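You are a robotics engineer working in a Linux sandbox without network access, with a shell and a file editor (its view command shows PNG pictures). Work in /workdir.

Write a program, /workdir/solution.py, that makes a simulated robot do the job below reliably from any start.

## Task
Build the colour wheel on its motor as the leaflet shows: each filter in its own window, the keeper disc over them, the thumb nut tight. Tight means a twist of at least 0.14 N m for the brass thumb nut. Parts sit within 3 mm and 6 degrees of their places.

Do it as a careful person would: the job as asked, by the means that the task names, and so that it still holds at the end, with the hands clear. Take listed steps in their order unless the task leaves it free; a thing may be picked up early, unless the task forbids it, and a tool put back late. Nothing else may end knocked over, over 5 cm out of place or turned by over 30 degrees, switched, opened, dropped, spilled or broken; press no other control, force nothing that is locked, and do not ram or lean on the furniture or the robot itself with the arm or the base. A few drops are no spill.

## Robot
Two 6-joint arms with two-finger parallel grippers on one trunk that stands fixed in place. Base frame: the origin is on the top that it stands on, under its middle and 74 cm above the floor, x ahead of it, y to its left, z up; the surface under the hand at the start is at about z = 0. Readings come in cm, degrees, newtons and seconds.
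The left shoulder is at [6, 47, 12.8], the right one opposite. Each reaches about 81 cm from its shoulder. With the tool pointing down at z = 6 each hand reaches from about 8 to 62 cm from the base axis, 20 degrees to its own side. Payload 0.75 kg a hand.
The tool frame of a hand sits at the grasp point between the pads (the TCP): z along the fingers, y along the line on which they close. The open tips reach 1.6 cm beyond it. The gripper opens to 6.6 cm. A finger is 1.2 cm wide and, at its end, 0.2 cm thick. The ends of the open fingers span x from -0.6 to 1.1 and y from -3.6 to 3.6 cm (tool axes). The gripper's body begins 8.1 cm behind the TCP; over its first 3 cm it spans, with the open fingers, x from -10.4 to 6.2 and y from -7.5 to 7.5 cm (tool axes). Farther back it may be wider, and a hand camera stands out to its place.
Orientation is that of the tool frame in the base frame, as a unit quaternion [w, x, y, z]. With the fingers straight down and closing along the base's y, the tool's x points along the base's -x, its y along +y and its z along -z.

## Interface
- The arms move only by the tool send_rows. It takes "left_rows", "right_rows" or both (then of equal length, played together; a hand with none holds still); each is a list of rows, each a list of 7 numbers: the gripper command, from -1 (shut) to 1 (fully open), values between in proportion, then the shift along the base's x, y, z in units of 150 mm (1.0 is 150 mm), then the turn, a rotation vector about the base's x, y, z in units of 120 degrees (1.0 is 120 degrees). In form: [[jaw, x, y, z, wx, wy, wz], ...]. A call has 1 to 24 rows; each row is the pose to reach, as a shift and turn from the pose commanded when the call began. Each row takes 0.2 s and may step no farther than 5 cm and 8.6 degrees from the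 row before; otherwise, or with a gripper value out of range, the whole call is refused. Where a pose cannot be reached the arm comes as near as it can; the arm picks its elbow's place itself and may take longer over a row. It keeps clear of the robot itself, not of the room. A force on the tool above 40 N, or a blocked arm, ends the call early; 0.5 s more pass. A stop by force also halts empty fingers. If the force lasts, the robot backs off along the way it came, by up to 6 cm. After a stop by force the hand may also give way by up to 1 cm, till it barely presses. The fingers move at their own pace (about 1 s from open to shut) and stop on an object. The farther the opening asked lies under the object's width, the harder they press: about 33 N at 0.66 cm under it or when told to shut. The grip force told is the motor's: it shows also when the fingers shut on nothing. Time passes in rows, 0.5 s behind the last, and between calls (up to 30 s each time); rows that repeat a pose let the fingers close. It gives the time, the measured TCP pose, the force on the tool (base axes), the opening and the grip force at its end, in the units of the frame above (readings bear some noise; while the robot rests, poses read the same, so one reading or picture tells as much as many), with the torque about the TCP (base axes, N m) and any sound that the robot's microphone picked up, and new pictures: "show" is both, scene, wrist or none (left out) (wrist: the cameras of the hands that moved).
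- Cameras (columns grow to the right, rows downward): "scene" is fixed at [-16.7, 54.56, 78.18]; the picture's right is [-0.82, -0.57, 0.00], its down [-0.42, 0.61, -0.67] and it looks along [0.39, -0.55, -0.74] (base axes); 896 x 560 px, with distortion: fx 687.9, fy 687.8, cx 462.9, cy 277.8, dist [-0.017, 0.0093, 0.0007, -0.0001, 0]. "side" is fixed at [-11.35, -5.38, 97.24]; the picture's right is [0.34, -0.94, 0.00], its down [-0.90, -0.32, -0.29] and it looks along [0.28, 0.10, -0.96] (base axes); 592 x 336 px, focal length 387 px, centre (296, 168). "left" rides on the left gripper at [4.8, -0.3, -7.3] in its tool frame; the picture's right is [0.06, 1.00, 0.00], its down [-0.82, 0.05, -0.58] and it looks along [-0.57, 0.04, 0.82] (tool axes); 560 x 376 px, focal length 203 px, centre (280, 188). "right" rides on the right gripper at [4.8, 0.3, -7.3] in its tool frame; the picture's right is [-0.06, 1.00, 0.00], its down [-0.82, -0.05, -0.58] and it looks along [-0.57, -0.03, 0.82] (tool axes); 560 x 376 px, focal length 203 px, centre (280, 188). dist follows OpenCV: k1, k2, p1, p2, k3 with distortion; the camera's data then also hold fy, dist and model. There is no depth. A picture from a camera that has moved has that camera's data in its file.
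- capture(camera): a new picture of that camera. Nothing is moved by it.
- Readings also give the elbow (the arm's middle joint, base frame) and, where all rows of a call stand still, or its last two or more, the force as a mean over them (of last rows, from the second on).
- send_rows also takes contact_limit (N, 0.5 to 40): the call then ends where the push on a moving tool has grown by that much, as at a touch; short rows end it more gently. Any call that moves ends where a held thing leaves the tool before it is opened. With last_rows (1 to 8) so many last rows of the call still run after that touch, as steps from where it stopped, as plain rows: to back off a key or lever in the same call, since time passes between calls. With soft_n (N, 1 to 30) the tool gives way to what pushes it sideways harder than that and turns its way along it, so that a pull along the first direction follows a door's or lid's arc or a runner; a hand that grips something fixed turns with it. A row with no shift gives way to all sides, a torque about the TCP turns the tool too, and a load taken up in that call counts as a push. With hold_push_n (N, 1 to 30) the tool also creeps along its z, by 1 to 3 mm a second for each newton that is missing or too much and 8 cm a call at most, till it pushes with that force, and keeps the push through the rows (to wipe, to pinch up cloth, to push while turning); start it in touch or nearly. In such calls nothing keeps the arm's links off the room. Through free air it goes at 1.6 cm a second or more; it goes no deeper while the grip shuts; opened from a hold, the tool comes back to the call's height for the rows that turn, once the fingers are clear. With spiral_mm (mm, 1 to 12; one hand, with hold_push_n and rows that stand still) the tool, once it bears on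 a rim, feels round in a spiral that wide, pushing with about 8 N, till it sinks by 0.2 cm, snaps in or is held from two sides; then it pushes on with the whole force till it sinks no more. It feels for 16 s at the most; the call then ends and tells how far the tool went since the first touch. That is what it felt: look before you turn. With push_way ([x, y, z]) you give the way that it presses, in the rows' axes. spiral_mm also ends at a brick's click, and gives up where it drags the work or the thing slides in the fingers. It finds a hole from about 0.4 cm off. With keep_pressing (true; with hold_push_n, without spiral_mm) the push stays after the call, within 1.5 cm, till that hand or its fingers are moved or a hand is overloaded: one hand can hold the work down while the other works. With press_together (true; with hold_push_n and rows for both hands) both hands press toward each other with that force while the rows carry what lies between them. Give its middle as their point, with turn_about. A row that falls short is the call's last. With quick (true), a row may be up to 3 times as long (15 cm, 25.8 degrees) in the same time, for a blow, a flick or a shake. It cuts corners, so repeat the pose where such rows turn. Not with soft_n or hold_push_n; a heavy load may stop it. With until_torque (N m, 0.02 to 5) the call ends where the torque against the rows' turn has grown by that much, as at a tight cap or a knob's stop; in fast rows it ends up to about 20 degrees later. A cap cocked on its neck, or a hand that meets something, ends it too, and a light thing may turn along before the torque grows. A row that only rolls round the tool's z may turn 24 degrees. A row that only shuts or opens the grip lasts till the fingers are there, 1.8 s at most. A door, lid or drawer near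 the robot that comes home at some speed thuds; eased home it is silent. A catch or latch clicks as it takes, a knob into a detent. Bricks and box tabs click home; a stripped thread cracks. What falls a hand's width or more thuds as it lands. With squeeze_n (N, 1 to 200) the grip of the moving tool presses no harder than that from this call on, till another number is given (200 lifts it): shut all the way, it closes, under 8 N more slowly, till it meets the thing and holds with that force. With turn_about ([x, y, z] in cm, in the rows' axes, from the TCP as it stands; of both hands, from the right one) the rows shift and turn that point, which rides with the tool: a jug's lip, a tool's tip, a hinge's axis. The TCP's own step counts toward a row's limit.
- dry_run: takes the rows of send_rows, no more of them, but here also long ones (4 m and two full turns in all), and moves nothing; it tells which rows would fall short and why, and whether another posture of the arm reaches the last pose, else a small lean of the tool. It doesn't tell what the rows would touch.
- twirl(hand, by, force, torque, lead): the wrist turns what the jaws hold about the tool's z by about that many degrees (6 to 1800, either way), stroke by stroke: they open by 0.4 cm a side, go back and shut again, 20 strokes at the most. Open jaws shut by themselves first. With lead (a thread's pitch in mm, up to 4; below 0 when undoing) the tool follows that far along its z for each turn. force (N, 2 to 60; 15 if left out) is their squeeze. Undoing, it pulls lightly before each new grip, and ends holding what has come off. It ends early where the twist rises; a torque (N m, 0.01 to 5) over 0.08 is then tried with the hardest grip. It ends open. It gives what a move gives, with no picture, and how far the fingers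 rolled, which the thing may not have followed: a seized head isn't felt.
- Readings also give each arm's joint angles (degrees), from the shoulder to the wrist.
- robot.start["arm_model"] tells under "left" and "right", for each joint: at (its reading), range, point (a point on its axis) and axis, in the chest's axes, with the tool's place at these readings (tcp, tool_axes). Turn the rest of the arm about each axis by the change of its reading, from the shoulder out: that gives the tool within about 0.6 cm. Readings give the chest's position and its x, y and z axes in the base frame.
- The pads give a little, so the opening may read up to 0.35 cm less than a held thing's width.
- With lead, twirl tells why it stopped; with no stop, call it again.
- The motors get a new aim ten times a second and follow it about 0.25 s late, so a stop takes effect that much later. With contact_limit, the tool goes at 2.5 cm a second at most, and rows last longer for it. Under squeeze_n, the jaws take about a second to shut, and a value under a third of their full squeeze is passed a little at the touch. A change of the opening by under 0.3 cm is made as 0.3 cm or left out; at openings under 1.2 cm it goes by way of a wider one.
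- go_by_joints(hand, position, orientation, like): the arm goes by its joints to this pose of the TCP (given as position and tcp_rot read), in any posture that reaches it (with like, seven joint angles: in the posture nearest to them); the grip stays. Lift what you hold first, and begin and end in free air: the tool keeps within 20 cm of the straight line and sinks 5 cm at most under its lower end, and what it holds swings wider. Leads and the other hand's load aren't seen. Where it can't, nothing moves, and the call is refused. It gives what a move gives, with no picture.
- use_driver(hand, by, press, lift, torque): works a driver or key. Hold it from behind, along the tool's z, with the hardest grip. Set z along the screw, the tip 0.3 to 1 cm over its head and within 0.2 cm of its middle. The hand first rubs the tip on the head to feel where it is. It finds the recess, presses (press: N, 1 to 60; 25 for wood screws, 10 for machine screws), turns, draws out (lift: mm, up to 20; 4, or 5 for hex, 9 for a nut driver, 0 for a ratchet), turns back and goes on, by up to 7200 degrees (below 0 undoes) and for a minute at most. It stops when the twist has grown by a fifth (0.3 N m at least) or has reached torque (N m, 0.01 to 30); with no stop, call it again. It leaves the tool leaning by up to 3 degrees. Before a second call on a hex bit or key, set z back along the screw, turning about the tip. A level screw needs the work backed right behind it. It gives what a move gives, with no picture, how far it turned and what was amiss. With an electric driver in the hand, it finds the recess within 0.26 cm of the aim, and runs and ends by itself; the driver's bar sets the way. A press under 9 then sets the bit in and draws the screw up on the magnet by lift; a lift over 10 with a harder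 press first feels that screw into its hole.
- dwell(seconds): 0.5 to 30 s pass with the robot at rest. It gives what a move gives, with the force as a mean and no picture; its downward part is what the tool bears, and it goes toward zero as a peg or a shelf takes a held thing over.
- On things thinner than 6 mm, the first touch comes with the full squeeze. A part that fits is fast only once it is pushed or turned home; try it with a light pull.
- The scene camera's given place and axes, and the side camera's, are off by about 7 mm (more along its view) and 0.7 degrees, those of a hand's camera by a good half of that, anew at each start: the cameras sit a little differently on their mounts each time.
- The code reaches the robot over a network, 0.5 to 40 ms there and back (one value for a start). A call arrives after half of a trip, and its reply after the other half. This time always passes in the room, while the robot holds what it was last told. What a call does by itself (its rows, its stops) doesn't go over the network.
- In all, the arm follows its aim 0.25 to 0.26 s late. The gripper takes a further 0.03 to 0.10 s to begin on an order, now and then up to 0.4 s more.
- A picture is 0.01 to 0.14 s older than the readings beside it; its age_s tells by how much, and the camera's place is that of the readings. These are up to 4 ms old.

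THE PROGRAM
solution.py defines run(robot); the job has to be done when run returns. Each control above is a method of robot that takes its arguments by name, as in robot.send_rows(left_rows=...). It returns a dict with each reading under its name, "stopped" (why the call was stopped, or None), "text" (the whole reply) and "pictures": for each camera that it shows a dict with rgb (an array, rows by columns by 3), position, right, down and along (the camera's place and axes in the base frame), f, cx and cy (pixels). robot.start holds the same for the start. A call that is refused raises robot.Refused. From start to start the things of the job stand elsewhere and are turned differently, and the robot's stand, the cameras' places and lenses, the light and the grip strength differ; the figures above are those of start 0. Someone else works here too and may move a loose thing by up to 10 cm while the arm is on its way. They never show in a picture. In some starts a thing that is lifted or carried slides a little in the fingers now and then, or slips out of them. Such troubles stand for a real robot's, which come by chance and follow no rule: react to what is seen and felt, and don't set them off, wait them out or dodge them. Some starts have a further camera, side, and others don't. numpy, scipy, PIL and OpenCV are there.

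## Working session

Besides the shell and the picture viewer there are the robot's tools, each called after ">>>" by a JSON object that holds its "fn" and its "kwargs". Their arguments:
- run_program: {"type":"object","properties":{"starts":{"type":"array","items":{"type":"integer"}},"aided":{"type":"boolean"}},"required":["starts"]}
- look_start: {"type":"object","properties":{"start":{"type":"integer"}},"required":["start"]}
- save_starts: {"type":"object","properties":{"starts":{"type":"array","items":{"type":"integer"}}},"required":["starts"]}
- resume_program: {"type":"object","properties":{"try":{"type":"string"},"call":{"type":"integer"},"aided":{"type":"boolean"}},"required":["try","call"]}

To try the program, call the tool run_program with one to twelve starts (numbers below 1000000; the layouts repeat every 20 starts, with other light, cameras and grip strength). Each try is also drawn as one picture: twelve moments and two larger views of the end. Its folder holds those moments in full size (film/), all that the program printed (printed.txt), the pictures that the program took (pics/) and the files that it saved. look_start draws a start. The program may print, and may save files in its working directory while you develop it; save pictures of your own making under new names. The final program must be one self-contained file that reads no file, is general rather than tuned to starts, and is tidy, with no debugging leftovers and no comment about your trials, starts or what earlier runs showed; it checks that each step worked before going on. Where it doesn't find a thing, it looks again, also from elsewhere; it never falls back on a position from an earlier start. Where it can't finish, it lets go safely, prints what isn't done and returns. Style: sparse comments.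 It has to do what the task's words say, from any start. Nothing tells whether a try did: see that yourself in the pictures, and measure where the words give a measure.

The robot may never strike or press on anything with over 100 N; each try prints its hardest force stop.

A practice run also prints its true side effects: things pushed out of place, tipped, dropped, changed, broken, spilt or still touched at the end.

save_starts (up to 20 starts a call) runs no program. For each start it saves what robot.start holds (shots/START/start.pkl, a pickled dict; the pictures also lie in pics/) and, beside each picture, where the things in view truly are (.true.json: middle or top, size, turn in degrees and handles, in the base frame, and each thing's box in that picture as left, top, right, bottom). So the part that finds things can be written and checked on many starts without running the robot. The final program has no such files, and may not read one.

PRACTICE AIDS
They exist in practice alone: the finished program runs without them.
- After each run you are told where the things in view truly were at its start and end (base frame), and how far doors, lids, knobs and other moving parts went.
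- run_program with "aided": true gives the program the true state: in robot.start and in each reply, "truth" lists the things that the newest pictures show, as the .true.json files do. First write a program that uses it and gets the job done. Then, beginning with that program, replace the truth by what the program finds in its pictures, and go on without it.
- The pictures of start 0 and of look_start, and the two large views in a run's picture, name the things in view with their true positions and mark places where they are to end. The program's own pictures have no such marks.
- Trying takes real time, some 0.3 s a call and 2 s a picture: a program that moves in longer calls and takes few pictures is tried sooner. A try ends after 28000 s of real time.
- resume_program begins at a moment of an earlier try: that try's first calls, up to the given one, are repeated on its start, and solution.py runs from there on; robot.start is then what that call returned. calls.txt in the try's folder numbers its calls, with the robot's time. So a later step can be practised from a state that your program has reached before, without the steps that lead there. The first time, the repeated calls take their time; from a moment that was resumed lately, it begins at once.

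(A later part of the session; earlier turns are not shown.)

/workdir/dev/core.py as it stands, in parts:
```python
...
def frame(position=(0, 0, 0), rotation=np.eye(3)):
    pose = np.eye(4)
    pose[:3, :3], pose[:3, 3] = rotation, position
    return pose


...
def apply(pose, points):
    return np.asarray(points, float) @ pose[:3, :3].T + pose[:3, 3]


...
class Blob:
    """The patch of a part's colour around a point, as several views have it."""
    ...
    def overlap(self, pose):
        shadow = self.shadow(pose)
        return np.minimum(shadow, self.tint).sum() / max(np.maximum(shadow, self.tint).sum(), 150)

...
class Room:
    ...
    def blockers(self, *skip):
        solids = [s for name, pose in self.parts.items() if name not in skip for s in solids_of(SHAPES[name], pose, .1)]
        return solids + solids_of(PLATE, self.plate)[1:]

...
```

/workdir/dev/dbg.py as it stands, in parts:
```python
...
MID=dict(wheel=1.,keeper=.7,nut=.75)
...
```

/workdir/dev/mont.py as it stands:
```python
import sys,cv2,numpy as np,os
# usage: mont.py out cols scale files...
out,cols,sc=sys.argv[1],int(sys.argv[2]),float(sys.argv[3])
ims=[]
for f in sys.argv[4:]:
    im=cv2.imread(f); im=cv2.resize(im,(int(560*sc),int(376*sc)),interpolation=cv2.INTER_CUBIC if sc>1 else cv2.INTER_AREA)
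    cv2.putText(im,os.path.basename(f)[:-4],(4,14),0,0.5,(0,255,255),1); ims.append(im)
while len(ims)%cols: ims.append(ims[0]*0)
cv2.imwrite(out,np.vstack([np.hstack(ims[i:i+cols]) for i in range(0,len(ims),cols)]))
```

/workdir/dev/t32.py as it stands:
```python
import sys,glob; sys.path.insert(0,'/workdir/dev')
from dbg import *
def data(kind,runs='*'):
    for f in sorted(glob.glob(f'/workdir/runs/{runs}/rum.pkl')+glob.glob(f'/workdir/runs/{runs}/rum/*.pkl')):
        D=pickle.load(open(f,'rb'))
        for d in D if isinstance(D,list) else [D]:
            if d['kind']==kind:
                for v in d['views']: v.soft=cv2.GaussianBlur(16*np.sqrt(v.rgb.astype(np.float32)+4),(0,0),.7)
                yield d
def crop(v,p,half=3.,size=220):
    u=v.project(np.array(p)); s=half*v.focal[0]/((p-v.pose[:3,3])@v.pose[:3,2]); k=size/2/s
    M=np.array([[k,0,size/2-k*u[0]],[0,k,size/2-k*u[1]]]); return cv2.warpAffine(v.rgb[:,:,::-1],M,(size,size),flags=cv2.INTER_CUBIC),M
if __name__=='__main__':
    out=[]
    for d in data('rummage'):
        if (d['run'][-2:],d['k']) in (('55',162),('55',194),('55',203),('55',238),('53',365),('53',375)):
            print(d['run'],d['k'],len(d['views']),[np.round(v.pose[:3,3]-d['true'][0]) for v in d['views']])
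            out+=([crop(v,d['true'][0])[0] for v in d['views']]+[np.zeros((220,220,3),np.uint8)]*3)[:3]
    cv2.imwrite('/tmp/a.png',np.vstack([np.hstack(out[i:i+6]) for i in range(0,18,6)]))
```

```bash
cd /workdir/dev; cat > t46.py <<'E'
from t32 import *
for d in data('rummage','03[138]*'):
    name,room,views=d['name'],d['room'],d['views']; c,t,y=d['true']
    if name not in HUES or t not in (0,180,179,1) or norm(d['centre'][:2]-c[:2])>10: continue
    if t<90 and c[2]<1.2 and d['k']%5: continue
    bl=room.blockers(name); S=[(v,SHAPES[name]) for v in views]; blob=Blob(views,name,c,bl); m=MID.get(name,.9); out=[]
    for flip in (0,1):
        R=DOWN if (t>90)!=flip else np.eye(3)
        F=[fit(S,frame(c+(0,0,dz),R)@frame((0,0,-m)),(.15,.15,.15,2,2,2),(3,2,2),bl) for dz in ((0,) if not flip else (-.4,0,.4))]
        f=max(F,key=merit); out.append('sh %.2f n %3d iou %.2f dz %+.2f'%(f.share,f.count,blob.overlap(f.pose),apply(f.pose,(0,0,m))[2]-c[2]))
    print(d['run'][-3:],d['k'],name[:4],len(views),'z',c[2].round(1),'t',t,'| right',out[0],'| wrong',out[1])
E
python t46.py | tail -48; python mont.py a.png 2 1.2 ../runs/038_start127/f440*held_pink.jpg ../runs/038_start127/f692*check_pink.jpg
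```

```text
127 664 pink 3 z 6.2 t 180 | right sh 0.72 n 215 iou 0.88 dz +0.02 | wrong sh 0.76 n 243 iou 0.91 dz -0.45
127 671 pink 6 z 6.2 t 180 | right sh 0.67 n 386 iou 0.87 dz +0.03 | wrong sh 0.75 n 425 iou 0.90 dz -0.44
128 152 yell 3 z 1.7 t 180 | right sh 0.00 n   0 iou 0.00 dz +0.00 | wrong sh 0.00 n   0 iou 0.00 dz -0.40
128 159 yell 6 z 1.7 t 180 | right sh 0.00 n   0 iou 0.00 dz +0.00 | wrong sh 0.00 n   0 iou 0.00 dz -0.40
128 173 yell 6 z 1.7 t 180 | right sh 0.61 n 137 iou 0.82 dz +0.09 | wrong sh 0.55 n 142 iou 0.82 dz -0.44
128 187 yell 12 z 1.7 t 180 | right sh 0.71 n 360 iou 0.78 dz +0.12 | wrong sh 0.55 n 321 iou 0.78 dz -0.38
128 202 yell 3 z 1.7 t 180 | right sh 0.00 n   0 iou 0.00 dz +0.00 | wrong sh 0.00 n   0 iou 0.00 dz -0.40
128 209 yell 6 z 1.7 t 180 | right sh 0.00 n   0 iou 0.00 dz +0.00 | wrong sh 0.00 n   0 iou 0.00 dz -0.40
128 222 yell 6 z 1.7 t 180 | right sh 0.64 n 145 iou 0.83 dz +0.09 | wrong sh 0.49 n 128 iou 0.83 dz -0.44
128 235 yell 12 z 1.7 t 180 | right sh 0.67 n 329 iou 0.78 dz +0.08 | wrong sh 0.48 n 282 iou 0.79 dz -0.47
128 250 yell 3 z 1.7 t 180 | right sh 0.00 n   0 iou 0.00 dz +0.00 | wrong sh 0.00 n   0 iou 0.00 dz -0.40
128 257 yell 6 z 1.7 t 180 | right sh 0.00 n   0 iou 0.00 dz +0.00 | wrong sh 0.00 n   0 iou 0.00 dz -0.40
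128 270 yell 6 z 1.7 t 180 | right sh 0.63 n 142 iou 0.82 dz +0.12 | wrong sh 0.55 n 142 iou 0.83 dz -0.40
128 283 yell 12 z 1.7 t 180 | right sh 0.70 n 357 iou 0.78 dz +0.10 | wrong sh 0.55 n 327 iou 0.78 dz -0.41
128 307 yell 3 z 1.7 t 180 | right sh 0.00 n   0 iou 0.00 dz +0.00 | wrong sh 0.00 n   0 iou 0.00 dz -0.40
128 321 yell 6 z 1.7 t 180 | right sh 0.68 n 155 iou 0.81 dz +0.10 | wrong sh 0.53 n 136 iou 0.82 dz -0.42
128 334 yell 12 z 1.7 t 180 | right sh 0.71 n 347 iou 0.78 dz +0.10 | wrong sh 0.59 n 334 iou 0.79 dz -0.41
128 358 yell 3 z 1.7 t 180 | right sh 0.00 n   0 iou 0.00 dz +0.00 | wrong sh 0.00 n   0 iou 0.00 dz -0.40
128 372 yell 6 z 1.7 t 180 | right sh 0.66 n 150 iou 0.82 dz +0.11 | wrong sh 0.53 n 139 iou 0.83 dz -0.38
128 385 yell 12 z 1.7 t 180 | right sh 0.70 n 355 iou 0.76 dz +0.08 | wrong sh 0.42 n 256 iou 0.76 dz -0.37
128 400 yell 3 z 1.7 t 180 | right sh 0.00 n   0 iou 0.00 dz +0.00 | wrong sh 0.00 n   0 iou 0.00 dz -0.40
128 407 yell 6 z 1.7 t 180 | right sh 0.00 n   0 iou 0.00 dz +0.00 | wrong sh 0.00 n   0 iou 0.00 dz -0.40
128 420 yell 6 z 1.7 t 180 | right sh 0.69 n 156 iou 0.84 dz +0.07 | wrong sh 0.56 n 142 iou 0.84 dz -0.44
128 433 yell 12 z 1.7 t 180 | right sh 0.73 n 371 iou 0.76 dz +0.10 | wrong sh 0.57 n 338 iou 0.77 dz -0.40
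128 448 yell 3 z 1.7 t 180 | right sh 0.00 n   0 iou 0.00 dz +0.00 | wrong sh 0.00 n   0 iou 0.00 dz -0.40
128 455 yell 6 z 1.7 t 180 | right sh 0.00 n   0 iou 0.00 dz +0.00 | wrong sh 0.00 n   0 iou 0.00 dz -0.40
128 468 yell 6 z 1.7 t 180 | right sh 0.65 n 144 iou 0.83 dz +0.08 | wrong sh 0.52 n 135 iou 0.83 dz -0.43
128 481 yell 12 z 1.7 t 180 | right sh 0.68 n 343 iou 0.77 dz +0.08 | wrong sh 0.53 n 317 iou 0.78 dz -0.41
128 496 yell 3 z 1.7 t 180 | right sh 0.00 n   0 iou 0.00 dz +0.00 | wrong sh 0.00 n   0 iou 0.00 dz -0.40
128 503 yell 6 z 1.7 t 180 | right sh 0.00 n   0 iou 0.00 dz +0.00 | wrong sh 0.00 n   0 iou 0.00 dz -0.40
128 516 yell 6 z 1.7 t 180 | right sh 0.64 n 146 iou 0.81 dz +0.08 | wrong sh 0.46 n 121 iou 0.82 dz -0.45
128 529 yell 12 z 1.7 t 180 | right sh 0.70 n 342 iou 0.77 dz +0.10 | wrong sh 0.54 n 311 iou 0.78 dz -0.40
128 553 yell 3 z 1.7 t 180 | right sh 0.00 n   0 iou 0.00 dz +0.00 | wrong sh 0.00 n   0 iou 0.00 dz -0.40
128 567 yell 9 z 1.7 t 180 | right sh 0.79 n 191 iou 0.77 dz +0.08 | wrong sh 0.66 n 185 iou 0.78 dz -0.45
128 584 yell 3 z 1.7 t 180 | right sh 0.00 n   0 iou 0.00 dz +0.00 | wrong sh 0.00 n   0 iou 0.00 dz -0.40
128 597 yell 9 z 1.7 t 180 | right sh 0.79 n 190 iou 0.77 dz +0.05 | wrong sh 0.63 n 175 iou 0.78 dz -0.47
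128 621 yell 3 z 1.7 t 180 | right sh 0.00 n   0 iou 0.00 dz +0.00 | wrong sh 0.00 n   0 iou 0.00 dz -0.40
128 635 yell 6 z 1.7 t 180 | right sh 0.66 n 149 iou 0.84 dz +0.10 | wrong sh 0.60 n 156 iou 0.84 dz -0.42
128 648 yell 12 z 1.7 t 180 | right sh 0.71 n 348 iou 0.78 dz +0.10 | wrong sh 0.59 n 340 iou 0.79 dz -0.40
129 159 yell 3 z 6.2 t 0 | right sh 0.84 n 277 iou 0.90 dz +0.05 | wrong sh 0.69 n 250 iou 0.89 dz +0.63
129 166 yell 6 z 6.2 t 0 | right sh 0.84 n 554 iou 0.90 dz +0.08 | wrong sh 0.63 n 461 iou 0.90 dz +0.67
129 220 blue 3 z 0.9 t 180 | right sh 0.59 n 204 iou 0.89 dz -0.24 | wrong sh 0.57 n 197 iou 0.92 dz -0.68
129 228 blue 6 z 0.9 t 180 | right sh 0.52 n 376 iou 0.91 dz -0.06 | wrong sh 0.60 n 404 iou 0.94 dz -0.51
129 357 gree 6 z 0.9 t 180 | right sh 0.45 n 315 iou 0.85 dz -0.02 | wrong sh 0.58 n 406 iou 0.87 dz -0.37
129 460 red 6 z 0.9 t 0 | right sh 0.81 n 554 iou 0.93 dz +0.08 | wrong sh 0.60 n 428 iou 0.93 dz +0.66
129 515 pink 6 z 0.9 t 0 | right sh 0.73 n 487 iou 0.93 dz +0.02 | wrong sh 0.65 n 477 iou 0.93 dz +0.62
129 680 purp 3 z 0.9 t 0 | right sh 0.77 n 251 iou 0.93 dz -0.06 | wrong sh 0.62 n 217 iou 0.86 dz +0.23
129 815 nut 6 z 0.8 t 0 | right sh 0.74 n 375 iou 0.86 dz +0.06 | wrong sh 0.53 n 364 iou 0.84 dz +0.30
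```

View /workdir/dev/a.png

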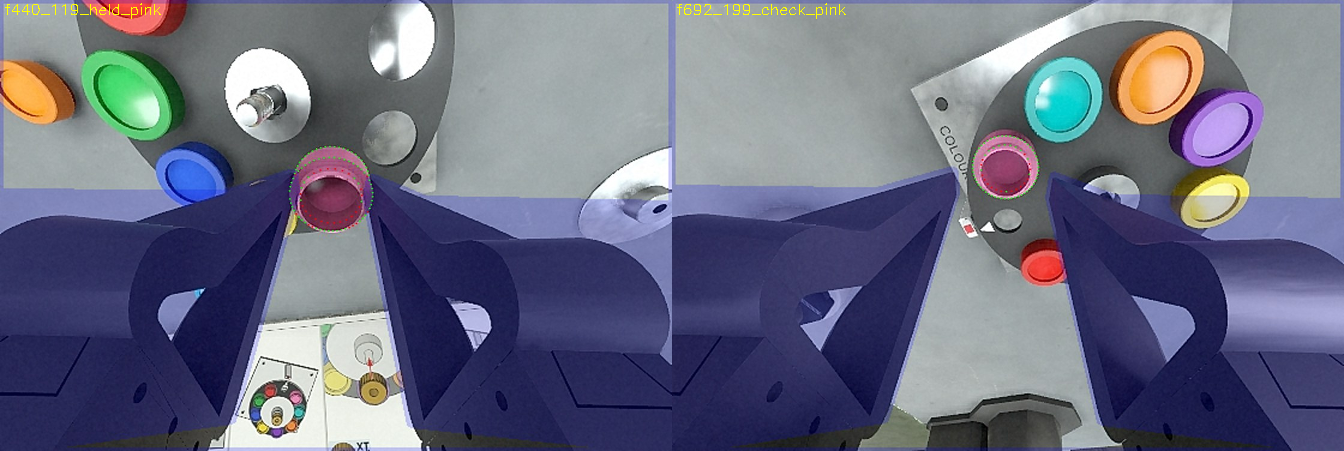

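```bash
cd /workdir; ls; ls dev dev/src; wc -l dev/src/*.py; cat dev/src/d_room.py
```

```text
dev
pics
runs
shots
solution.py
start0
dev:
D.pkl
Ts.pkl
__pycache__
a.png
b.png
ba.py
build.py
c.png
calls.py
core.py
core022.py
dbg.py
dbg022.py
ed.py
final.py
final_a.py
geo.py
grab.py
inject.py
ins.py
ins2.py
kin.py
leaf.py
lib0.py
mont.py
mv.py
ov.py
ov0.png
ov1.png
ov2.png
ov3.png
ov4.png
path.py
plot.py
replay.py
rp.py
src
src022
st.py
t1.py
t10.py
t11.py
t12.py
t13.py
t14.py
t15.py
t16.py
t17.py
t18.py
t19.py
t2.py
t20.py
t21.py
t22.py
t23.py
t24.py
t25.py
t26.py
t27.py
t28.py
t29.py
t3.py
t30.py
t31.py
t32.py
t33.py
t34.py
t35.py
t36.py
t37.py
t38.py
t39.py
t4.py
t40.py
t41.py
t42.py
t43.py
t44.py
t45.py
t46.py
t5.py
t6.py
t7.py
t8.py
t9.py
tw.py
wrap_drop.py
wrap_full.py
wrap_r.py
zoom.py

dev/src:
a_geo.py
b_view.py
c_arm.py
d_room.py
e_station.py
f_job.py
  221 dev/src/a_geo.py
  298 dev/src/b_view.py
  266 dev/src/c_arm.py
  198 dev/src/d_room.py
  268 dev/src/e_station.py
  450 dev/src/f_job.py
 1701 total


# ---------------------------------------------------------------- room and routes

def hand_points(width):
    """Points on the fingers, the camera and the gripper's body, in the tool frame."""
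    outer, inner = finger_corners(width, (0, .4, .8, 1.4, 2.2, 3.2, 4.4, 5.6, 7, 8.4))
    back = np.c_[inner[:, 0], outer[:, 1:]]
    finger = np.vstack([outer, inner, back, (outer + back) / 2, (3 * back + outer) / 4])
    rim = outline([(-10.4, -7.5, 0), (6.2, -7.5, 0), (6.2, 7.5, 0), (-10.4, 7.5, 0)], 9)[:, :3]
    return np.vstack([finger, finger * (1, -1, 1), rim - (0, 0, 8.1), rim - (0, 0, 14),
                      [(x, y, -6) for x in (3, 6.5) for y in (-2.2, 0, 2.2)]])


def hull_points(shape):
    return np.vstack([ring(share * r, z, 8 + int(3 * r))[:, :3]
                      for r, low, top in shape.solids for share, z in ((1, low), (.6, low), (1, top))])


class Room:
    """Where things are, and how far a hand keeps from them."""

    # centre of the top and radius of the trunk's pieces and the arms' bases, with a margin
    TRUNK = (((0, 0, 5), 7.8), ((0, 0, 12), 6.5), ((0, 0, 200), 4.8), ((6, 47, 16), 11), ((6, -47, 16), 11))

    def __init__(self):
        self.base, self.plate, self.leaflet = np.eye(4), None, None
        self.parts, self.mounted = {}, set()

    def anchor(self, left, right):
        """Places the trunk by the measured shoulders."""
        across = left - right
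        self.base = flat(*(left + right)[:2] / 2, np.degrees(np.arctan2(-across[0], across[1]))) @ flat(-6, 0)

    def shift_plate(self, plate):
        if norm(gap(plate, self.plate) * (1, 1, 0, 0, 0, 9)) > .3:
            self.plate = plate
            self.parts.update({name: raised(plate, SEAT_HEIGHTS[name]) for name in self.mounted - set(WINDOWS)})
            self.parts.update({name: self.seat(name) for name in self.mounted & set(WINDOWS)})

    def axle(self, z):
        """A level pose on the shaft, as near as the topmost mounted part tells."""
        for name in ('keeper', 'wheel'):
            if name in self.mounted:
                return flat(*apply(self.parts[name], (0, 0, 1))[:2], heading(self.parts[name]), z)
        return raised(self.plate, z)

    def seat(self, name):
        if name in WINDOWS:
            return self.parts['wheel'] @ frame((*window_centre(name), DISC_TOP - PLUG))
        return self.axle(SEAT_HEIGHTS[name])

    def sits(self, name, pose):
        miss = inv(self.seat(name)) @ pose
        return (norm(miss[:2, 3]) < .3 and abs(miss[2, 3] - .08) < .3 and tilt(miss) < 6
                and (name != 'wheel' or abs(heading(miss)) < 10))

    def blockers(self, *skip):
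        solids = [s for name, pose in self.parts.items() if name not in skip for s in solids_of(SHAPES[name], pose, .1)]
        return solids + solids_of(PLATE, self.plate)[1:]

    def vacant(self, places, name):
        """Whether the part's middle could be at each of these places."""
        apart = [norm((places - apply(pose, (0, 0, 1))) * (1, 1, .4), axis=-1) > 1.8
                 for other, pose in self.parts.items() if other != name and other in HUES]
        return np.all([self.tall_clearance(places[..., None, :]) > .5] + apart, 0)

    def overhung(self, points):
        offset = points - self.plate[:3, 3]
        return ('wheel' in self.mounted) & (offset[..., 2] < COLLAR_TOP - .5) & (norm(offset[..., :2], axis=-1) < 9)

    def propped_keepers(self):
        """Poses in which the keeper stands on its rim and leans against the wheel's."""
        rim, top, radius = WHEEL.solids[0][0], COLLAR_TOP + DISC_TOP, KEEPER.solids[0][0]
        feet = [frame((rim + (top - z) / np.tan(np.radians(lean)), 0, z), tipped(0, lean))
                for lean in range(42, 82, 6) for z in (0, .8)]
        return [self.plate @ flat(0, 0, yaw) @ foot @ flat(-radius, 0) for yaw in range(0, 360, 6) for foot in feet]

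    def unrest(self, name, pose):
        """How far the part would hover, or lie sunk into the table or deeper than a window."""
        points = apply(pose, hull_points(SHAPES[name]))
        table, things = points[:, 2].min(), self.low_clearance(points, name)
        return max(min(table, things), -table, -things - PLUG)

    def free_spots(self, name, shoulders):
        """Places on the table with room for the part, those nearest to both arms first."""
        spots, size = Chart([], (24, 0), (24, 30), 2).places(0).reshape(-1, 1, 3), SHAPES[name].solids[0][0]
        spots = spots[(self.low_clearance(spots, name) > size + 2.5) & (self.tall_clearance(spots) > size + 6)]
        return [frame(spot) for spot in spots[np.argsort(norm(spots - shoulders, axis=2).max(1)), 0]]

    def pillars(self, skip=None):
        """The low things as pillars: centre of the top, radius, length, lean."""
        found = [(pose, (0, 0, top), r, top - low)
                 for name, pose in self.parts.items() if name != skip for r, low, top in SHAPES[name].solids]
        if self.plate is not None:
            found += [(self.plate, (0, 0, top), r, top) for r, _, top in PLATE.solids] + [(self.plate, POST_MARK, 1, 5)]
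        return [(*apply(pose, top), r, length, *pose[:2, 2]) for pose, top, r, length in found]

    @staticmethod
    def distances(points, pillars):
        """How far each point is beside, above and below each pillar."""
        x, y, top, radius, length, lean_x, lean_y = np.reshape(pillars, (-1, 7)).T
        x, y = points[..., :1] - x, points[..., 1:2] - y
        above = points[..., 2:] - top + lean_x * x + lean_y * y
        return np.hypot(x, y) - radius, above, -above - length

    def low_clearance(self, points, skip=None):
        clear = np.max(self.distances(points, self.pillars(skip)), 0).min(-1, initial=9)
        if self.plate is not None:
            clear = np.minimum(clear, (np.abs(apply(inv(self.plate), points)) - (9, 8.5, .8)).max(-1))
        return clear.min(-1)

    def tall_clearance(self, points):
        trunk = [(*apply(self.base, top), r, 300, 0, 0) for top, r in self.TRUNK]
        clear = np.max(self.distances(points, trunk), 0).min(-1)
        if self.leaflet is not None:
            x, y, z = np.moveaxis(apply(inv(self.leaflet), points), -1, 0)
            board = np.max([.5 * z - .866 * x + .1, np.abs(y) - 21, z - 26.6, x - 20], 0)
            clear = np.minimum(clear, board)
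        return clear.min(-1)

    def strain(self, arm, poses, width, skip=None, rise=0):
        """How awkward each tool pose is; infinite if it, or that pose drawn back, is out of reach or hits something."""
        hand = hand_points(width)
        points, sway = carry(poses, hand), .1 * np.maximum(norm(hand, axis=1) - 4, 0)
        low = np.minimum(self.low_clearance(points, skip), 2 * (points[..., 2] - sway).min(-1))
        tall, stretch, (bend, roll) = self.tall_clearance(points), arm.stretch(poses), arm.wrist_angles(poses)
        cost = (6 * np.maximum(.9 - low, 0) ** 2 + .3 * np.maximum(3.5 - tall, 0) ** 2
                + .3 * np.maximum(stretch - 56, 0) ** 2 + .5 * (roll / 130) ** 4)
        fine = ((low > .05) & (tall > .5) & (stretch < arm.REACH) & (stretch > 20) & (arm.leverage(poses) > 12)
                & (bend > 22) & (bend < 118) & (np.abs(roll) < 158) & (np.abs(arm.twist(poses)) < 160))
        if rise and fine.any():
            fine[fine] = np.isfinite(self.strain(arm, backed(poses[fine], rise), width, skip))
        return np.where(fine, cost, np.inf)

    def route(self, arm, goal, points, skip=None):
        """Tool poses to the goal: over the low things and around the tall ones."""
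        start = arm.pose
        roll = arm.roll_sense * np.degrees(arm.q[5])
        twists = roll + wrap(arm.twist(start) - roll), arm.twist(goal)
        rests = [yawed(-heading(pose)) @ pose[:3, :3] for pose in (start, goal)]
        swing = Rotation.from_matrix(rests[1] @ rests[0].T).as_rotvec()
        detours = [(0, 0, 0)] + [yawed(a) @ (r, 0, 0) for r in (5, 10, 16) for a in range(0, 360, 45)]
        best = None
        for detour in detours:
            for begin, end in ((0, 1), (0, .5), (.5, 1), (.3, .7)):
                turning = max(abs(twists[1] - twists[0]), np.degrees(norm(swing))) / (end - begin)
                count = int(max((norm(gap(goal, start)[:3]) + 2 * norm(detour)) / 3, turning / 7)) + 2
                poses, yaw = np.tile(np.eye(4), (count + 1, 1, 1)), heading(start)
                for pose, t in zip(poses, np.linspace(0, 1, count + 1)):
                    s = np.clip((t - begin) / (end - begin), 0, 1)
                    pose[:3, 3] = start[:3, 3] + t * (goal - start)[:3, 3] + np.sin(np.pi * t) * np.array(detour)
                    for _ in range(5):
                        pose[:3, :3] = yawed(yaw) @ turn(s * swing) @ rests[0]
                        yaw += .7 * wrap(twists[0] + s * (twists[1] - twists[0]) - arm.twist(pose))
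                poses[:, 2, 3] += self.hurdles(poses, points, skip)
                bend = arm.wrist_angles(poses)[0]
                margins = np.array([self.tall_clearance(carry(poses, points)) - 2.5, arm.leverage(poses) - 10,
                                    arm.REACH + 1 - arm.stretch(poses), (bend - 15) / 10, (119 - bend) / 10])
                flaw = (np.minimum(margins[:, [0, -1]].min(1), 0) - np.minimum(margins.min(1), 0)).sum()
                if best is None or flaw < best[0] - .1:
                    best = flaw, poses
                if flaw < .2:
                    return [*best[1], goal]
        return [*best[1], goal]

    def hurdles(self, poses, points, skip):
        """How far each pose has to rise to pass over the low things."""
        beside, above, _ = self.distances(carry(poses, points), self.pillars(skip))
        need = np.where(beside < 1.5, 1.5 - above, 0).max((1, 2), initial=0)
        apart = norm(poses[:, None, :2, 3] - poses[:, :2, 3], axis=2)
        return np.maximum(need - .7 * np.maximum(apart - 3, 0), 0).max(1)


def grasp_pose(shape, place, yaw, lean):
    """Tool pose with the pads' ends on the thing's grip; yaw and lean count from its axis."""
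    axes = tipped(leaning(place), tilt(place)) @ tool_axes(yaw, lean)
    cos, sin = np.cos(np.radians(lean)), np.sin(np.radians(lean))
    height = shape.grip[1] - .6 + np.copysign(.45 * abs(cos) + .5 * abs(sin) - .3, cos)
    return frame(apply(place, (0, 0, height)) - axes @ (0 if shape is NUT else .3, 0, 1.15), axes)


def lies_low(poses):
    return tilt(poses) < 141


def backed(poses, distance):
    """Tool poses drawn back: upward in the plane of the pads, or along the fingers if they lie low."""
    closing, poses = poses[..., :3, 1], poses.copy()
    upward = unit((0, 0, 1) - closing[..., 2:] * closing)
    poses[..., :3, 3] += distance * np.where(lies_low(poses)[..., None], -poses[..., :3, 2], upward)
    return poses


def viewpoint(target, distance, yaw, lean):
    """Tool pose whose camera has the target in the clear upper half of its picture."""
    axes = tool_axes(yaw, lean)
    return frame(np.asarray(target) - axes @ (4.8 - .21 * distance, 0, distance - 7.3), axes)
```

```bash
cd /workdir; cat dev/src/a_geo.py dev/src/b_view.py
```

```text
"""Builds the colour wheel: wheel on the motor, eight filters, keeper disc, thumb nut.

Lengths are in cm. Each arm is first calibrated against the motor plate with its hand
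camera. Every part is then measured before the grasp, in the hand, and in its place.
"""
from collections import namedtuple
from contextlib import suppress
from functools import cached_property

import cv2
import numpy as np
from scipy.ndimage import gaussian_filter, label
from scipy.optimize import least_squares, lsq_linear
from scipy.spatial.transform import Rotation

inv, norm = np.linalg.inv, np.linalg.norm
DOWN = np.diag([-1., 1., -1.])


class Trouble(Exception):
    """A step did not work."""


class Missing(Trouble):
    """A search of the whole table did not find the part."""


def note(what, **things):
    pass


# ---------------------------------------------------------------- geometry

def turn(vector):
    return cv2.Rodrigues(np.asarray(vector, float))[0]


def yawed(degrees):
    c, s = np.cos(np.radians(degrees)), np.sin(np.radians(degrees))
    return np.array([[c, -s, 0], [s, c, 0], [0, 0, 1]])


def tipped(bearing, degrees):
    """Rotation that leans the z axis toward that bearing."""
    return turn(yawed(bearing) @ (0, np.radians(degrees), 0))


def frame(position=(0, 0, 0), rotation=np.eye(3)):
    pose = np.eye(4)
    pose[:3, :3], pose[:3, 3] = rotation, position
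    return pose


def flat(x, y, yaw=0., z=0.):
    return frame((x, y, z), yawed(yaw))


def nudge(x):
    return frame(x[:3], turn(x[3:]))


def raised(pose, height):
    return frame((0, 0, height)) @ pose


def about(pose, point, rotation):
    """The pose turned about one of its own points."""
    return pose @ frame(point, rotation) @ inv(frame(point))


def unit(vectors):
    return vectors / (norm(vectors, axis=-1, keepdims=True) + 1e-12)


def apply(pose, points):
    return np.asarray(points, float) @ pose[:3, :3].T + pose[:3, 3]


def carry(poses, points):
    return np.einsum('nij,pj->npi', poses[:, :3, :3], points) + poses[:, None, :3, 3]


def gap(a, b):
    """Shift and rotation vector that lead from pose b to pose a."""
    return np.r_[a[:3, 3] - b[:3, 3], Rotation.from_matrix(a[:3, :3] @ b[:3, :3].T).as_rotvec()]


def wrap(degrees):
    return (degrees + 180) % 360 - 180


def heading(pose):
    return np.degrees(np.arctan2(-pose[..., 0, 1], pose[..., 1, 1]))


def tilt(pose):
    return np.degrees(np.arccos(np.clip(pose[..., 2, 2], -1, 1)))


def leaning(pose):
    """The bearing toward which the z axis leans."""
    return np.degrees(np.arctan2(pose[1, 2], pose[0, 2]))


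def upright(pose, z=0.):
    return flat(pose[0, 3], pose[1, 3], heading(pose), z)


def stands(pose):
    """Whether a part stands upright on the table."""
    return tilt(pose) < 6 and pose[2, 3] < .4


def squared(pose):
    """A small part turned about its middle till it stands, lies on its side or is upside down."""
    return frame(apply(pose, (0, 0, 1)), tipped(leaning(pose), 90 * round(tilt(pose) / 90))) @ frame((0, 0, -1))


def tool_axes(yaw, lean):
    """Fingers down; a positive lean swings them away from the camera's side."""
    return yawed(yaw) @ DOWN @ turn([0, -np.radians(lean), 0])


def ring(radius, z, count, centre=(0, 0), span=180):
    """Edge samples are rows of a point and its tangent."""
    a = np.radians(span * ((2 * np.arange(count) + 1) / count - 1))
    c, s = np.cos(a), np.sin(a)
    return np.c_[centre[0] + radius * c, centre[1] + radius * s, z + 0 * a, -s, c, 0 * a]


def line(a, b, count):
    a, b = np.asarray(a, float), np.asarray(b, float)
    t = (np.arange(count)[:, None] + .5) / count
    return np.c_[a + (b - a) * t, np.tile((b - a) / norm(b - a), (count, 1))]


def outline(corners, count):
    return np.vstack([line(a, b, count) for a, b in zip(corners, np.roll(corners, -1, 0))])


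# ---------------------------------------------------------------- the things

# solids: upright cylinders (radius, bottom, top); grip: radius and top of what the pads take
Shape = namedtuple('Shape', 'edges solids grip')

# Counter-clockwise from the wheel's mark, and in the order of the leaflet's steps.
WINDOWS = ('red', 'green', 'blue', 'yellow', 'purple', 'orange', 'teal', 'pink')
FILTER_STEPS = ('yellow', 'blue', 'green', 'red', 'pink', 'teal', 'orange', 'purple')
HUES = dict(red=1, orange=27, nut=43, yellow=56, green=130, teal=179, blue=228, purple=272, pink=322)
LOOKALIKES = {'nut', 'yellow'}

COLLAR_TOP, FLAT_TOP, SHAFT_TOP, THREAD_LEAD = 4.6, 5.8, 9.4, .125
DISC_TOP, HUB_TOP, PLUG, FILTER_TOP, KEEPER_TOP, NUT_TOP = .78, 2.0, .6, 1.8, 1.4, 1.5
SEAT_HEIGHTS = dict(wheel=COLLAR_TOP, keeper=COLLAR_TOP + HUB_TOP, nut=COLLAR_TOP + HUB_TOP + KEEPER_TOP)
POST_MARK = (-8.35, 0, 4.91)


def window_centre(colour):
    return yawed(40 * (WINDOWS.index(colour) + 1))[:2, :2] @ (-5.6, 0)


PLATE = Shape(
    np.vstack([outline([(-9, -8.5, .8), (9, -8.5, .8), (9, 8.5, .8), (-9, 8.5, .8)], 28)]
              + [ring(.365, .97, 10, (x, y)) for x in (-7.5, 7.5) for y in (-7, 7)]),
    [(3., .9, COLLAR_TOP), (.7, COLLAR_TOP, SHAFT_TOP)], None)
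BLANK_WHEEL = Shape(
    np.vstack([ring(7.55, DISC_TOP, 90), ring(1.67, HUB_TOP, 36)]),
    [(7.55, 0, DISC_TOP), (1.67, DISC_TOP, HUB_TOP)], (1.67, HUB_TOP))
WHEEL = BLANK_WHEEL._replace(edges=np.vstack(
    [BLANK_WHEEL.edges, ring(.9, DISC_TOP, 18, (-5.6, 0)), ring(.67, HUB_TOP, 12, span=125),
     line((-.44, -.4, HUB_TOP), (-.44, .4, HUB_TOP), 4)]
    + [ring(1.33, DISC_TOP, 18, window_centre(c)) for c in WINDOWS]))
FILTER = Shape(
    np.vstack([ring(1.6, FILTER_TOP, 56), ring(1.6, PLUG, 56), ring(1.19, FILTER_TOP, 28), ring(1.2, 0, 40)]),
    [(1.6, PLUG, FILTER_TOP), (1.2, 0, PLUG)], (1.6, FILTER_TOP))
KEEPER = Shape(
    np.vstack([ring(4.45, .16, 60), ring(1.39, KEEPER_TOP, 32), ring(.41, KEEPER_TOP, 16)]),
    [(4.45, 0, .16), (1.39, .16, KEEPER_TOP)], (1.39, KEEPER_TOP))
NUT = Shape(
    np.vstack([ring(1.27, NUT_TOP, 40), ring(.43, NUT_TOP, 24), ring(1.3, .33, 40),
               ring(1., 0, 32), ring(.43, 0, 24)]),
    [(1.27, .33, NUT_TOP), (1., 0, .33)], (1.27, NUT_TOP))


def on_leaflet(left, up):
    """A point of the leaflet's board, which leans back from its front edge."""
    return np.array([.5 * up, left, .866 * up])


LEAFLET = Shape(outline([on_leaflet(21, .8), on_leaflet(21, 30.7), on_leaflet(-21, 30.7), on_leaflet(-21, .8)], 40),
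                [], None)
LEAFLET_SPOTS = [(name, on_leaflet(left, up)) for name, left, up in (
    ('red', -17.1, 4.9), ('green', -18.2, 6.7), ('blue', -17.9, 8.7), ('yellow', -16.2, 10),
    ('purple', -14.2, 10.1), ('orange', -12.6, 8.7), ('teal', -12.2, 6.7), ('pink', -13.3, 4.9),
    ('orange', 8.8, 7), ('yellow', 1.2, 7), ('nut', 4.9, 8.3))]
SHAPES = dict(wheel=WHEEL, keeper=KEEPER, nut=NUT, **{c: FILTER for c in WINDOWS})


def loaded_wheel(colours):
    centres, top = [window_centre(colour) for colour in colours], DISC_TOP - PLUG + FILTER_TOP
    return WHEEL._replace(edges=np.vstack([WHEEL.edges] + [ring(1.6, top, 12, centre) for centre in centres]),
                          solids=WHEEL.solids + [(1.6, DISC_TOP, top, *centre) for centre in centres])


def solids_of(shape, pose, margin=0.):
    return [(pose @ flat(*centre) if centre else pose, r + margin, low - margin, top + margin)
            for r, low, top, *centre in shape.solids]


def finger_corners(width, heights):
    """Camera-side outer and far-side inner edge of the +y finger at heights over its tip."""
    h = np.asarray(heights, float)[:, None]
    return ((.83, width / 2 + .184, 1.6) + h * (.201, .437, -1),
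            (-.126, width / 2, 1.6) + h * (-.365, .101, -1))


def finger_edges(width):
    outer, inner = finger_corners(width, (.15, 3, 5))
    edges = np.vstack([line(outer[0], outer[1], 14), line(inner[0], inner[2], 16),
                       line((.69, width / 2, 1.6), (.02, width / 2, 1.6), 5)])
    return np.vstack([edges, edges * (1, -1, 1, 1, -1, 1)])


# ---------------------------------------------------------------- pictures

Fit = namedtuple('Fit', 'pose share count hits')


def camera_pose(picture):
    axes = np.array([picture['right'], picture['down'], picture['along']]).T
    return frame(picture['position'], Rotation.from_matrix(axes).as_matrix())


def directions(image):
    """Directions of the edges, as complex numbers with the angle doubled."""
    slope = cv2.Sobel(image, -1, 1, 0) + 1j * cv2.Sobel(image, -1, 0, 1)
    doubled = (slope ** 2).mean(2) / 64
    return doubled / (np.abs(doubled) + 3.)


class View:
    """A picture together with the pose of its camera."""

    def __init__(self, picture, pose):
        self.rgb, self.pose = picture['rgb'], pose
        self.focal = np.array([picture['f'], picture.get('fy', picture['f'])])
        self.centre = np.array([picture['cx'], picture['cy']]) - .5
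        self.dist = picture.get('dist')
        self.soft = cv2.GaussianBlur(16 * np.sqrt(self.rgb.astype(np.float32) + 4), (0, 0), .7)
        self.free = np.zeros(self.rgb.shape[:2], np.uint8)
        self.free[3:-3, 3:-3] = 1
        self.whole, self.jaws = self.free.copy(), None

    def project(self, points):
        local = (points - self.pose[:3, 3]) @ self.pose[:3, :3]
        u = np.clip(local[..., :2] / np.maximum(local[..., 2:], 1e-3), -8, 8)
        if self.dist is not None:
            k1, k2, p1, p2, k3 = self.dist[:5]
            x, y = u[..., :1], u[..., 1:]
            r2 = np.minimum(x * x + y * y, 1.)
            u = u * (1 + r2 * (k1 + r2 * (k2 + r2 * k3)) + 2 * (p1 * y + p2 * x)) + r2 * (p2, p1)
        return u * self.focal + self.centre

    def cover(self, pixels, grow=0):
        hull = cv2.convexHull(np.round(pixels).astype(np.int32))
        cv2.fillConvexPoly(self.free, hull, 0)
        if grow:
            cv2.polylines(self.free, [hull], True, 0, 2 * grow)

    def cover_fingers(self, tool, width):
        self.jaws = inv(tool), width / 2 + .1
        rows, columns = self.free.shape
        outer, inner = finger_corners(width, (0, 3.8, 7))
        for side in (1, -1):
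            corners = np.vstack([outer[:2], inner, (.83, width / 2, 1.6)]) * (1, side, 1)
            pixels = self.project(apply(tool, corners))
            border = columns * (side + 1) / 2
            self.cover(pixels, 3)
            self.cover(np.vstack([pixels[1:5], (border, pixels[1, 1] - 8), (border, rows)]), 3)

    @cached_property
    def hsv(self):
        """Hue, saturation and value, with the grey of the scene taken as neutral."""
        rgb = cv2.GaussianBlur(self.rgb.astype(np.float32), (0, 0), .7)
        top, low = rgb.max(2), rgb.min(2)
        grey = (self.free > 0) & (low > .7 * top) & (low > 35) & (top < 245)
        white = np.median(rgb[grey] / top[grey, None], 0) if grey.sum() > 500 else 1
        return cv2.cvtColor(np.float32(np.minimum(rgb / white, 255)), cv2.COLOR_RGB2HSV)

    def tint(self, name):
        """How much each pixel has the colour of that part."""
        hue, saturation, value = np.moveaxis(self.hsv, 2, 0)
        others = np.min([np.abs(wrap(hue - h)) for other, h in HUES.items()
                         if other != name and {other, name} != LOOKALIKES], 0)
        off, pale = np.abs(wrap(hue - HUES[name])), np.interp(value, (235, 250), (.2, .12))
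        return np.float32(np.clip((others - off) / 8 + .5, 0, 1) * np.clip((26 - off) / 10, 0, 1)
                          * np.clip((saturation / pale - 1) / .75, 0, 1) * np.clip((value - 25) / 20, 0, 1))

    def sample(self, image, pixels):
        pixels = pixels.astype(np.float32)
        return cv2.remap(image, pixels[..., 0], pixels[..., 1], cv2.INTER_LINEAR)

    def frames(self, points):
        """Whether points lie in the picture and clear of the fingers."""
        pixels = self.project(points)[None]
        clear = self.sample(self.free, pixels)[0] > 0
        if self.jaws:
            between = np.abs(apply(self.jaws[0], points)[:, 1]) < self.jaws[1]
            clear |= between & (self.sample(self.whole, pixels)[0] > 0)
        return clear

    def sees(self, points, solids):
        clear = np.ones(len(points), bool)
        for pose, radius, low, top in solids:
            start = apply(inv(pose), points)
            ray = apply(inv(pose), self.pose[:3, 3]) - start
            ends = np.sort((np.array([low + .02, top - .02]) - start[:, 2:]) / (ray[:, 2:] + 1e-9))
            first, last = np.clip(ends, 0, 1).T
            nearest = -(start[:, :2] * ray[:, :2]).sum(1) / ((ray[:, :2] ** 2).sum(1) + 1e-9)
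            miss = norm(start[:, :2] + np.clip(nearest, first, last)[:, None] * ray[:, :2], axis=1)
            clear &= (last <= first) | (miss > radius - .01)
        return clear

    def trace(self, edges, pose):
        """Pixels and directions of edge samples."""
        pixels = self.project(apply(pose, edges[:, :3]))
        return pixels, unit(self.project(apply(pose, edges[:, :3] + .01 * edges[:, 3:])) - pixels)

    def seek(self, pixels, normals, reach):
        """Offset and strength of the best edge along each normal."""
        steps = np.arange(-reach - 1, reach + 1.01, .5)
        spots = pixels[:, None] + normals[:, None] * steps[:, None]
        along = normals[:, None, ::-1] * (1, -1)
        profile = sum(self.sample(self.soft, spots + k * along) for k in (-1, 0, 1)) / 3
        slope = np.sqrt(((profile[:, 2:] - profile[:, :-2]) ** 2).mean(2))
        before, at, after, steps = slope[:, :-2], slope[:, 1:-1], slope[:, 2:], steps[2:-2]
        peaks = at * ((at >= before) & (at >= after))
        best = np.arange(len(at)), np.argmax(peaks * np.exp(-.5 * (steps / reach) ** 2), 1)
        bend = np.minimum(before[best] - 2 * at[best] + after[best], -1e-6)
        return steps[best[1]] + .25 * np.clip((before[best] - after[best]) / bend, -2, 2), peaks[best]

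    def measure(self, shape, pose, reach, blockers):
        """Visible samples of a shape, their offsets in pixels, and how these follow the pose."""
        points = apply(pose, shape.edges[:, :3])
        seen = np.flatnonzero(self.frames(points) & self.sees(points, solids_of(shape, pose) + list(blockers)))
        if not len(seen):
            return seen, np.zeros(0), np.zeros(0), np.zeros((0, 6))
        pixels, along = self.trace(shape.edges[seen], pose)
        points, normals = shape.edges[seen, :3], along[:, ::-1] * (1, -1)
        moved = [self.project(apply(pose @ nudge(1e-4 * e), points)) - pixels for e in np.eye(6)]
        return (seen, *self.seek(pixels, normals, reach), (np.array(moved) * normals).sum(2).T / 1e-4)


def fit(sightings, pose, spread, reaches, blockers=()):
    """Refines a pose on the edges in (view, shape) pairs; spread is its prior in cm and degrees."""
    start = pose
    prior = np.r_[spread[:3], np.radians(spread[3:])] ** -2.
    for reach in reaches:
        parts = [view.measure(shape, pose, reach, blockers) for view, shape in sightings]
        seen, offsets, strength, slopes = (np.concatenate(p) for p in zip(*parts))
        drift = gap(inv(start) @ pose, np.eye(4))
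        scale = max(.4, reach / 4)
        trust = np.clip((strength - 1.5) / 6, 0, 1) / (1.5 * scale) ** 2
        x = np.zeros(6)
        for widen in (4, 2, 1, 1, 1):
            weighted = slopes.T * trust / (1 + ((offsets - slopes @ x) / (scale * widen)) ** 2)
            x = np.linalg.solve(weighted @ slopes + np.diag(prior), weighted @ offsets - prior * drift)
        pose = pose @ nudge(x)
    hits = (np.abs(offsets - slopes @ x) < .7) & (strength > 2.5)
    return Fit(pose, hits.sum() / max(len(seen), 1), hits.sum(), seen[hits])


def merit(found):
    return found.count * found.share


def best_fit(sightings, starts, spread, reaches=(4, 3, 2), blockers=()):
    """Rings within rings mislead a fit, so it is begun from several poses."""
    best = max((fit(sightings, start, spread, reaches, blockers) for start in starts), key=merit)
    return fit(sightings, best.pose, spread, (2, 2), blockers)


def around(pose, shift):
    return [pose] + [frame(yawed(a) @ (shift, 0, 0)) @ pose for a in range(0, 360, 60)]


def cocked_poses(pose, rise, lean):
    return [about(raised(pose, rise), (0, 0, 1), tipped(bearing, lean)) for bearing in range(0, 360, 60)]


def fit_plate(view, guess):
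    return fit([(view, PLATE)], guess, (2, 2, 2, 4, 4, 4), (12, 9, 6, 4, 3, 2, 2))


def scan(views, shape, places, poses, cell):
    """For each pose about the origin, the score and pose at the place where the edges agree best."""
    scores, middle = np.zeros((len(poses), len(places))), frame(places.mean(0))
    for view in views:
        blur = .45 * cell * view.focal[0] / norm(view.pose[:3, 3] - middle[:3, 3])
        field = gaussian_filter(directions(view.soft) * view.free, blur)
        field = np.float32(np.dstack([field.real, field.imag]))
        for score, pose in zip(scores, poses):
            edges = shape.edges[view.sees(apply(middle @ pose, shape.edges[:, :3]), solids_of(shape, middle @ pose))]
            edges = edges[np.linspace(0, len(edges) - 1, 36).astype(int)]
            phases = (view.trace(edges, middle @ pose)[1] @ (1, 1j)) ** 2
            found = view.sample(field, view.project(places[:, None] + apply(pose, edges[:, :3])))
            score -= (found[..., 0] @ phases.real + found[..., 1] @ phases.imag) / len(edges) / len(views)
    return [(score.max(), frame(places[score.argmax()]) @ pose) for score, pose in zip(scores, poses)]


class Blob:
    """The patch of a part's colour around a point, as several views have it."""

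    COMPASS = ring(1, 0, 60)[:, :2].T

    def __init__(self, views, name, centre, blockers):
        self.rims = [np.vstack([ring(r, z, 24)[:, :3] for z in ends]) for r, *ends in SHAPES[name].solids]
        self.spans, tints = [], []
        for view in views:
            points = centre + np.mgrid[-3:3.1:.2, -3:3.1:.2].reshape(2, -1).T @ view.pose[:3, :2].T
            pixels = view.project(points)
            glare = view.sample(view.rgb, pixels[None])[0].min(1) > 215
            usable = view.frames(points) & view.sees(points, blockers) & ~glare
            self.spans.append((view, pixels[usable] @ self.COMPASS))
            tints.append(view.sample(view.tint(name), pixels[None])[0, usable])
        self.tint = np.concatenate(tints)

    def shadow(self, pose):
        """How much the part in that pose would cover each sample."""
        outside = [np.min([(spans - (view.project(apply(pose, rim)) @ self.COMPASS).max(0)).max(1)
                           for rim in self.rims], 0) for view, spans in self.spans]
        return np.clip(.6 - np.concatenate(outside) / 2.5, 0, 1)

    def overlap(self, pose):
        shadow = self.shadow(pose)
        return np.minimum(shadow, self.tint).sum() / max(np.maximum(shadow, self.tint).sum(), 150)

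    def fit(self, pose):
        def misses(x):
            return np.r_[self.shadow(pose @ nudge(x)) - self.tint, x]

        return pose @ nudge(least_squares(misses, np.zeros(6), max_nfev=12, xtol=1e-2, ftol=1e-3).x)


class Chart:
    """A level grid of places, on which shapes and colours are sought in a set of views."""

    def __init__(self, views, centre, half, cell, blockers=()):
        self.views, self.centre, self.cell, self.blockers = views, np.array(centre[:2], float), cell, blockers
        self.counts = np.ceil(np.broadcast_to(half, 2) / cell).astype(int)

    def places(self, z, border=0):
        x, y = (np.arange(-n - border, n + border + 1) * self.cell for n in self.counts)
        x, y = np.meshgrid(x + self.centre[0], y + self.centre[1])
        return np.dstack([x, y, z + 0 * x])

    def merge(self, z, border, layer):
        """Mean of a layer over the views, on the plane at height z; near views count more."""
        places, total, weights = self.places(z, border), 0, .05
        for view in self.views:
            pixels, ray = view.project(places), view.pose[:3, 3] - places
            detail = view.focal[0] * ray[..., 2] / (ray ** 2).sum(2)
            weight = cv2.erode(view.sample(view.free, pixels), np.ones((3, 3))) * np.clip(detail / 4, 0, 1) ** 2
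            weight *= view.sees(places.reshape(-1, 3), self.blockers).reshape(weight.shape)
            total, weights = total + layer(view, pixels) * weight, weights + weight
        return total / weights

    def colour(self, name, z, border):
        return np.float32(self.merge(z, border, lambda view, pixels: view.sample(view.tint(name), pixels)))

    def edges(self, z, border, blur):
        def layer(view, pixels):
            size = self.cell * view.focal[0] / norm(view.pose[:3, 3] - (*self.centre, z))
            return directions(view.sample(cv2.GaussianBlur(view.soft, (0, 0), max(.4 * size, .3)), pixels))

        return np.complex64(gaussian_filter(self.merge(z, border, layer), blur))

    def patch(self, field, point):
        """The field as read at this offset from each place."""
        columns, rows = 2 * self.counts + 1
        i, j = np.round(point[:2] / self.cell).astype(int) + (len(field) - rows) // 2
        return field[j:j + rows, i:i + columns]

    def match(self, shape, yaws=(0,), z=0., blur=.8):
        """Agreement of the edges with a shape, by yaw and place."""
        points, tangents = shape.edges[:, :3], shape.edges[:, 3] + 1j * shape.edges[:, 4]
        border = int(norm(points[:, :2], axis=1).max() / self.cell) + 2
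        fields = {h: self.edges(z + h, border, blur) for h in np.unique(points[:, 2])}
        scores = []
        for yaw in yaws:
            phases = np.complex64(tangents * np.exp(1j * np.radians(yaw))) ** -2
            scores.append(-sum((self.patch(fields[point[2]], yawed(yaw) @ point) * phase).real
                               for point, phase in zip(points, phases)))
        return np.array(scores) / len(points)

    def stain(self, name, z=0.):
        """How well a blob of that part's colour and size fits each place."""
        size, bare = (1.1, 1.75) if name == 'nut' else (1.5, 2.3)
        border = int((bare + .6) / self.cell) + 1
        radius = np.hypot(*np.mgrid[-border:border + 1, -border:border + 1]) * self.cell
        inner, outer = radius <= size, (radius >= bare) & (radius <= bare + .6)
        score = cv2.filter2D(self.colour(name, z + 1.15, border), -1, inner / inner.sum() - outer / outer.sum())
        return self.patch(score, np.zeros(2))[None]

    def spots(self, spots, yaws):
        """Agreement with a pattern of (colour, point) spots, by yaw and place."""
        border = int(max(norm(point[:2]) for _, point in spots) / self.cell) + 2
        fields = [gaussian_filter(self.colour(name, point[2], border), 1) for name, point in spots]
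        return np.array([np.mean([self.patch(field, yawed(yaw) @ point) for field, (_, point) in zip(fields, spots)], 0)
                         for yaw in yaws])

    def peaks(self, score, yaws=(0,), count=1, z=0.):
        """The best (score, pose) pairs that lie apart."""
        best, places, found = score.max(0), self.places(z), []
        for _ in range(count):
            j, i = np.unravel_index(best.argmax(), best.shape)
            found.append((best[j, i], frame(places[j, i], yawed(yaws[score[:, j, i].argmax()]))))
            best = np.where(norm(places - places[j, i], axis=2) < 2, -1, best)
        return found
```

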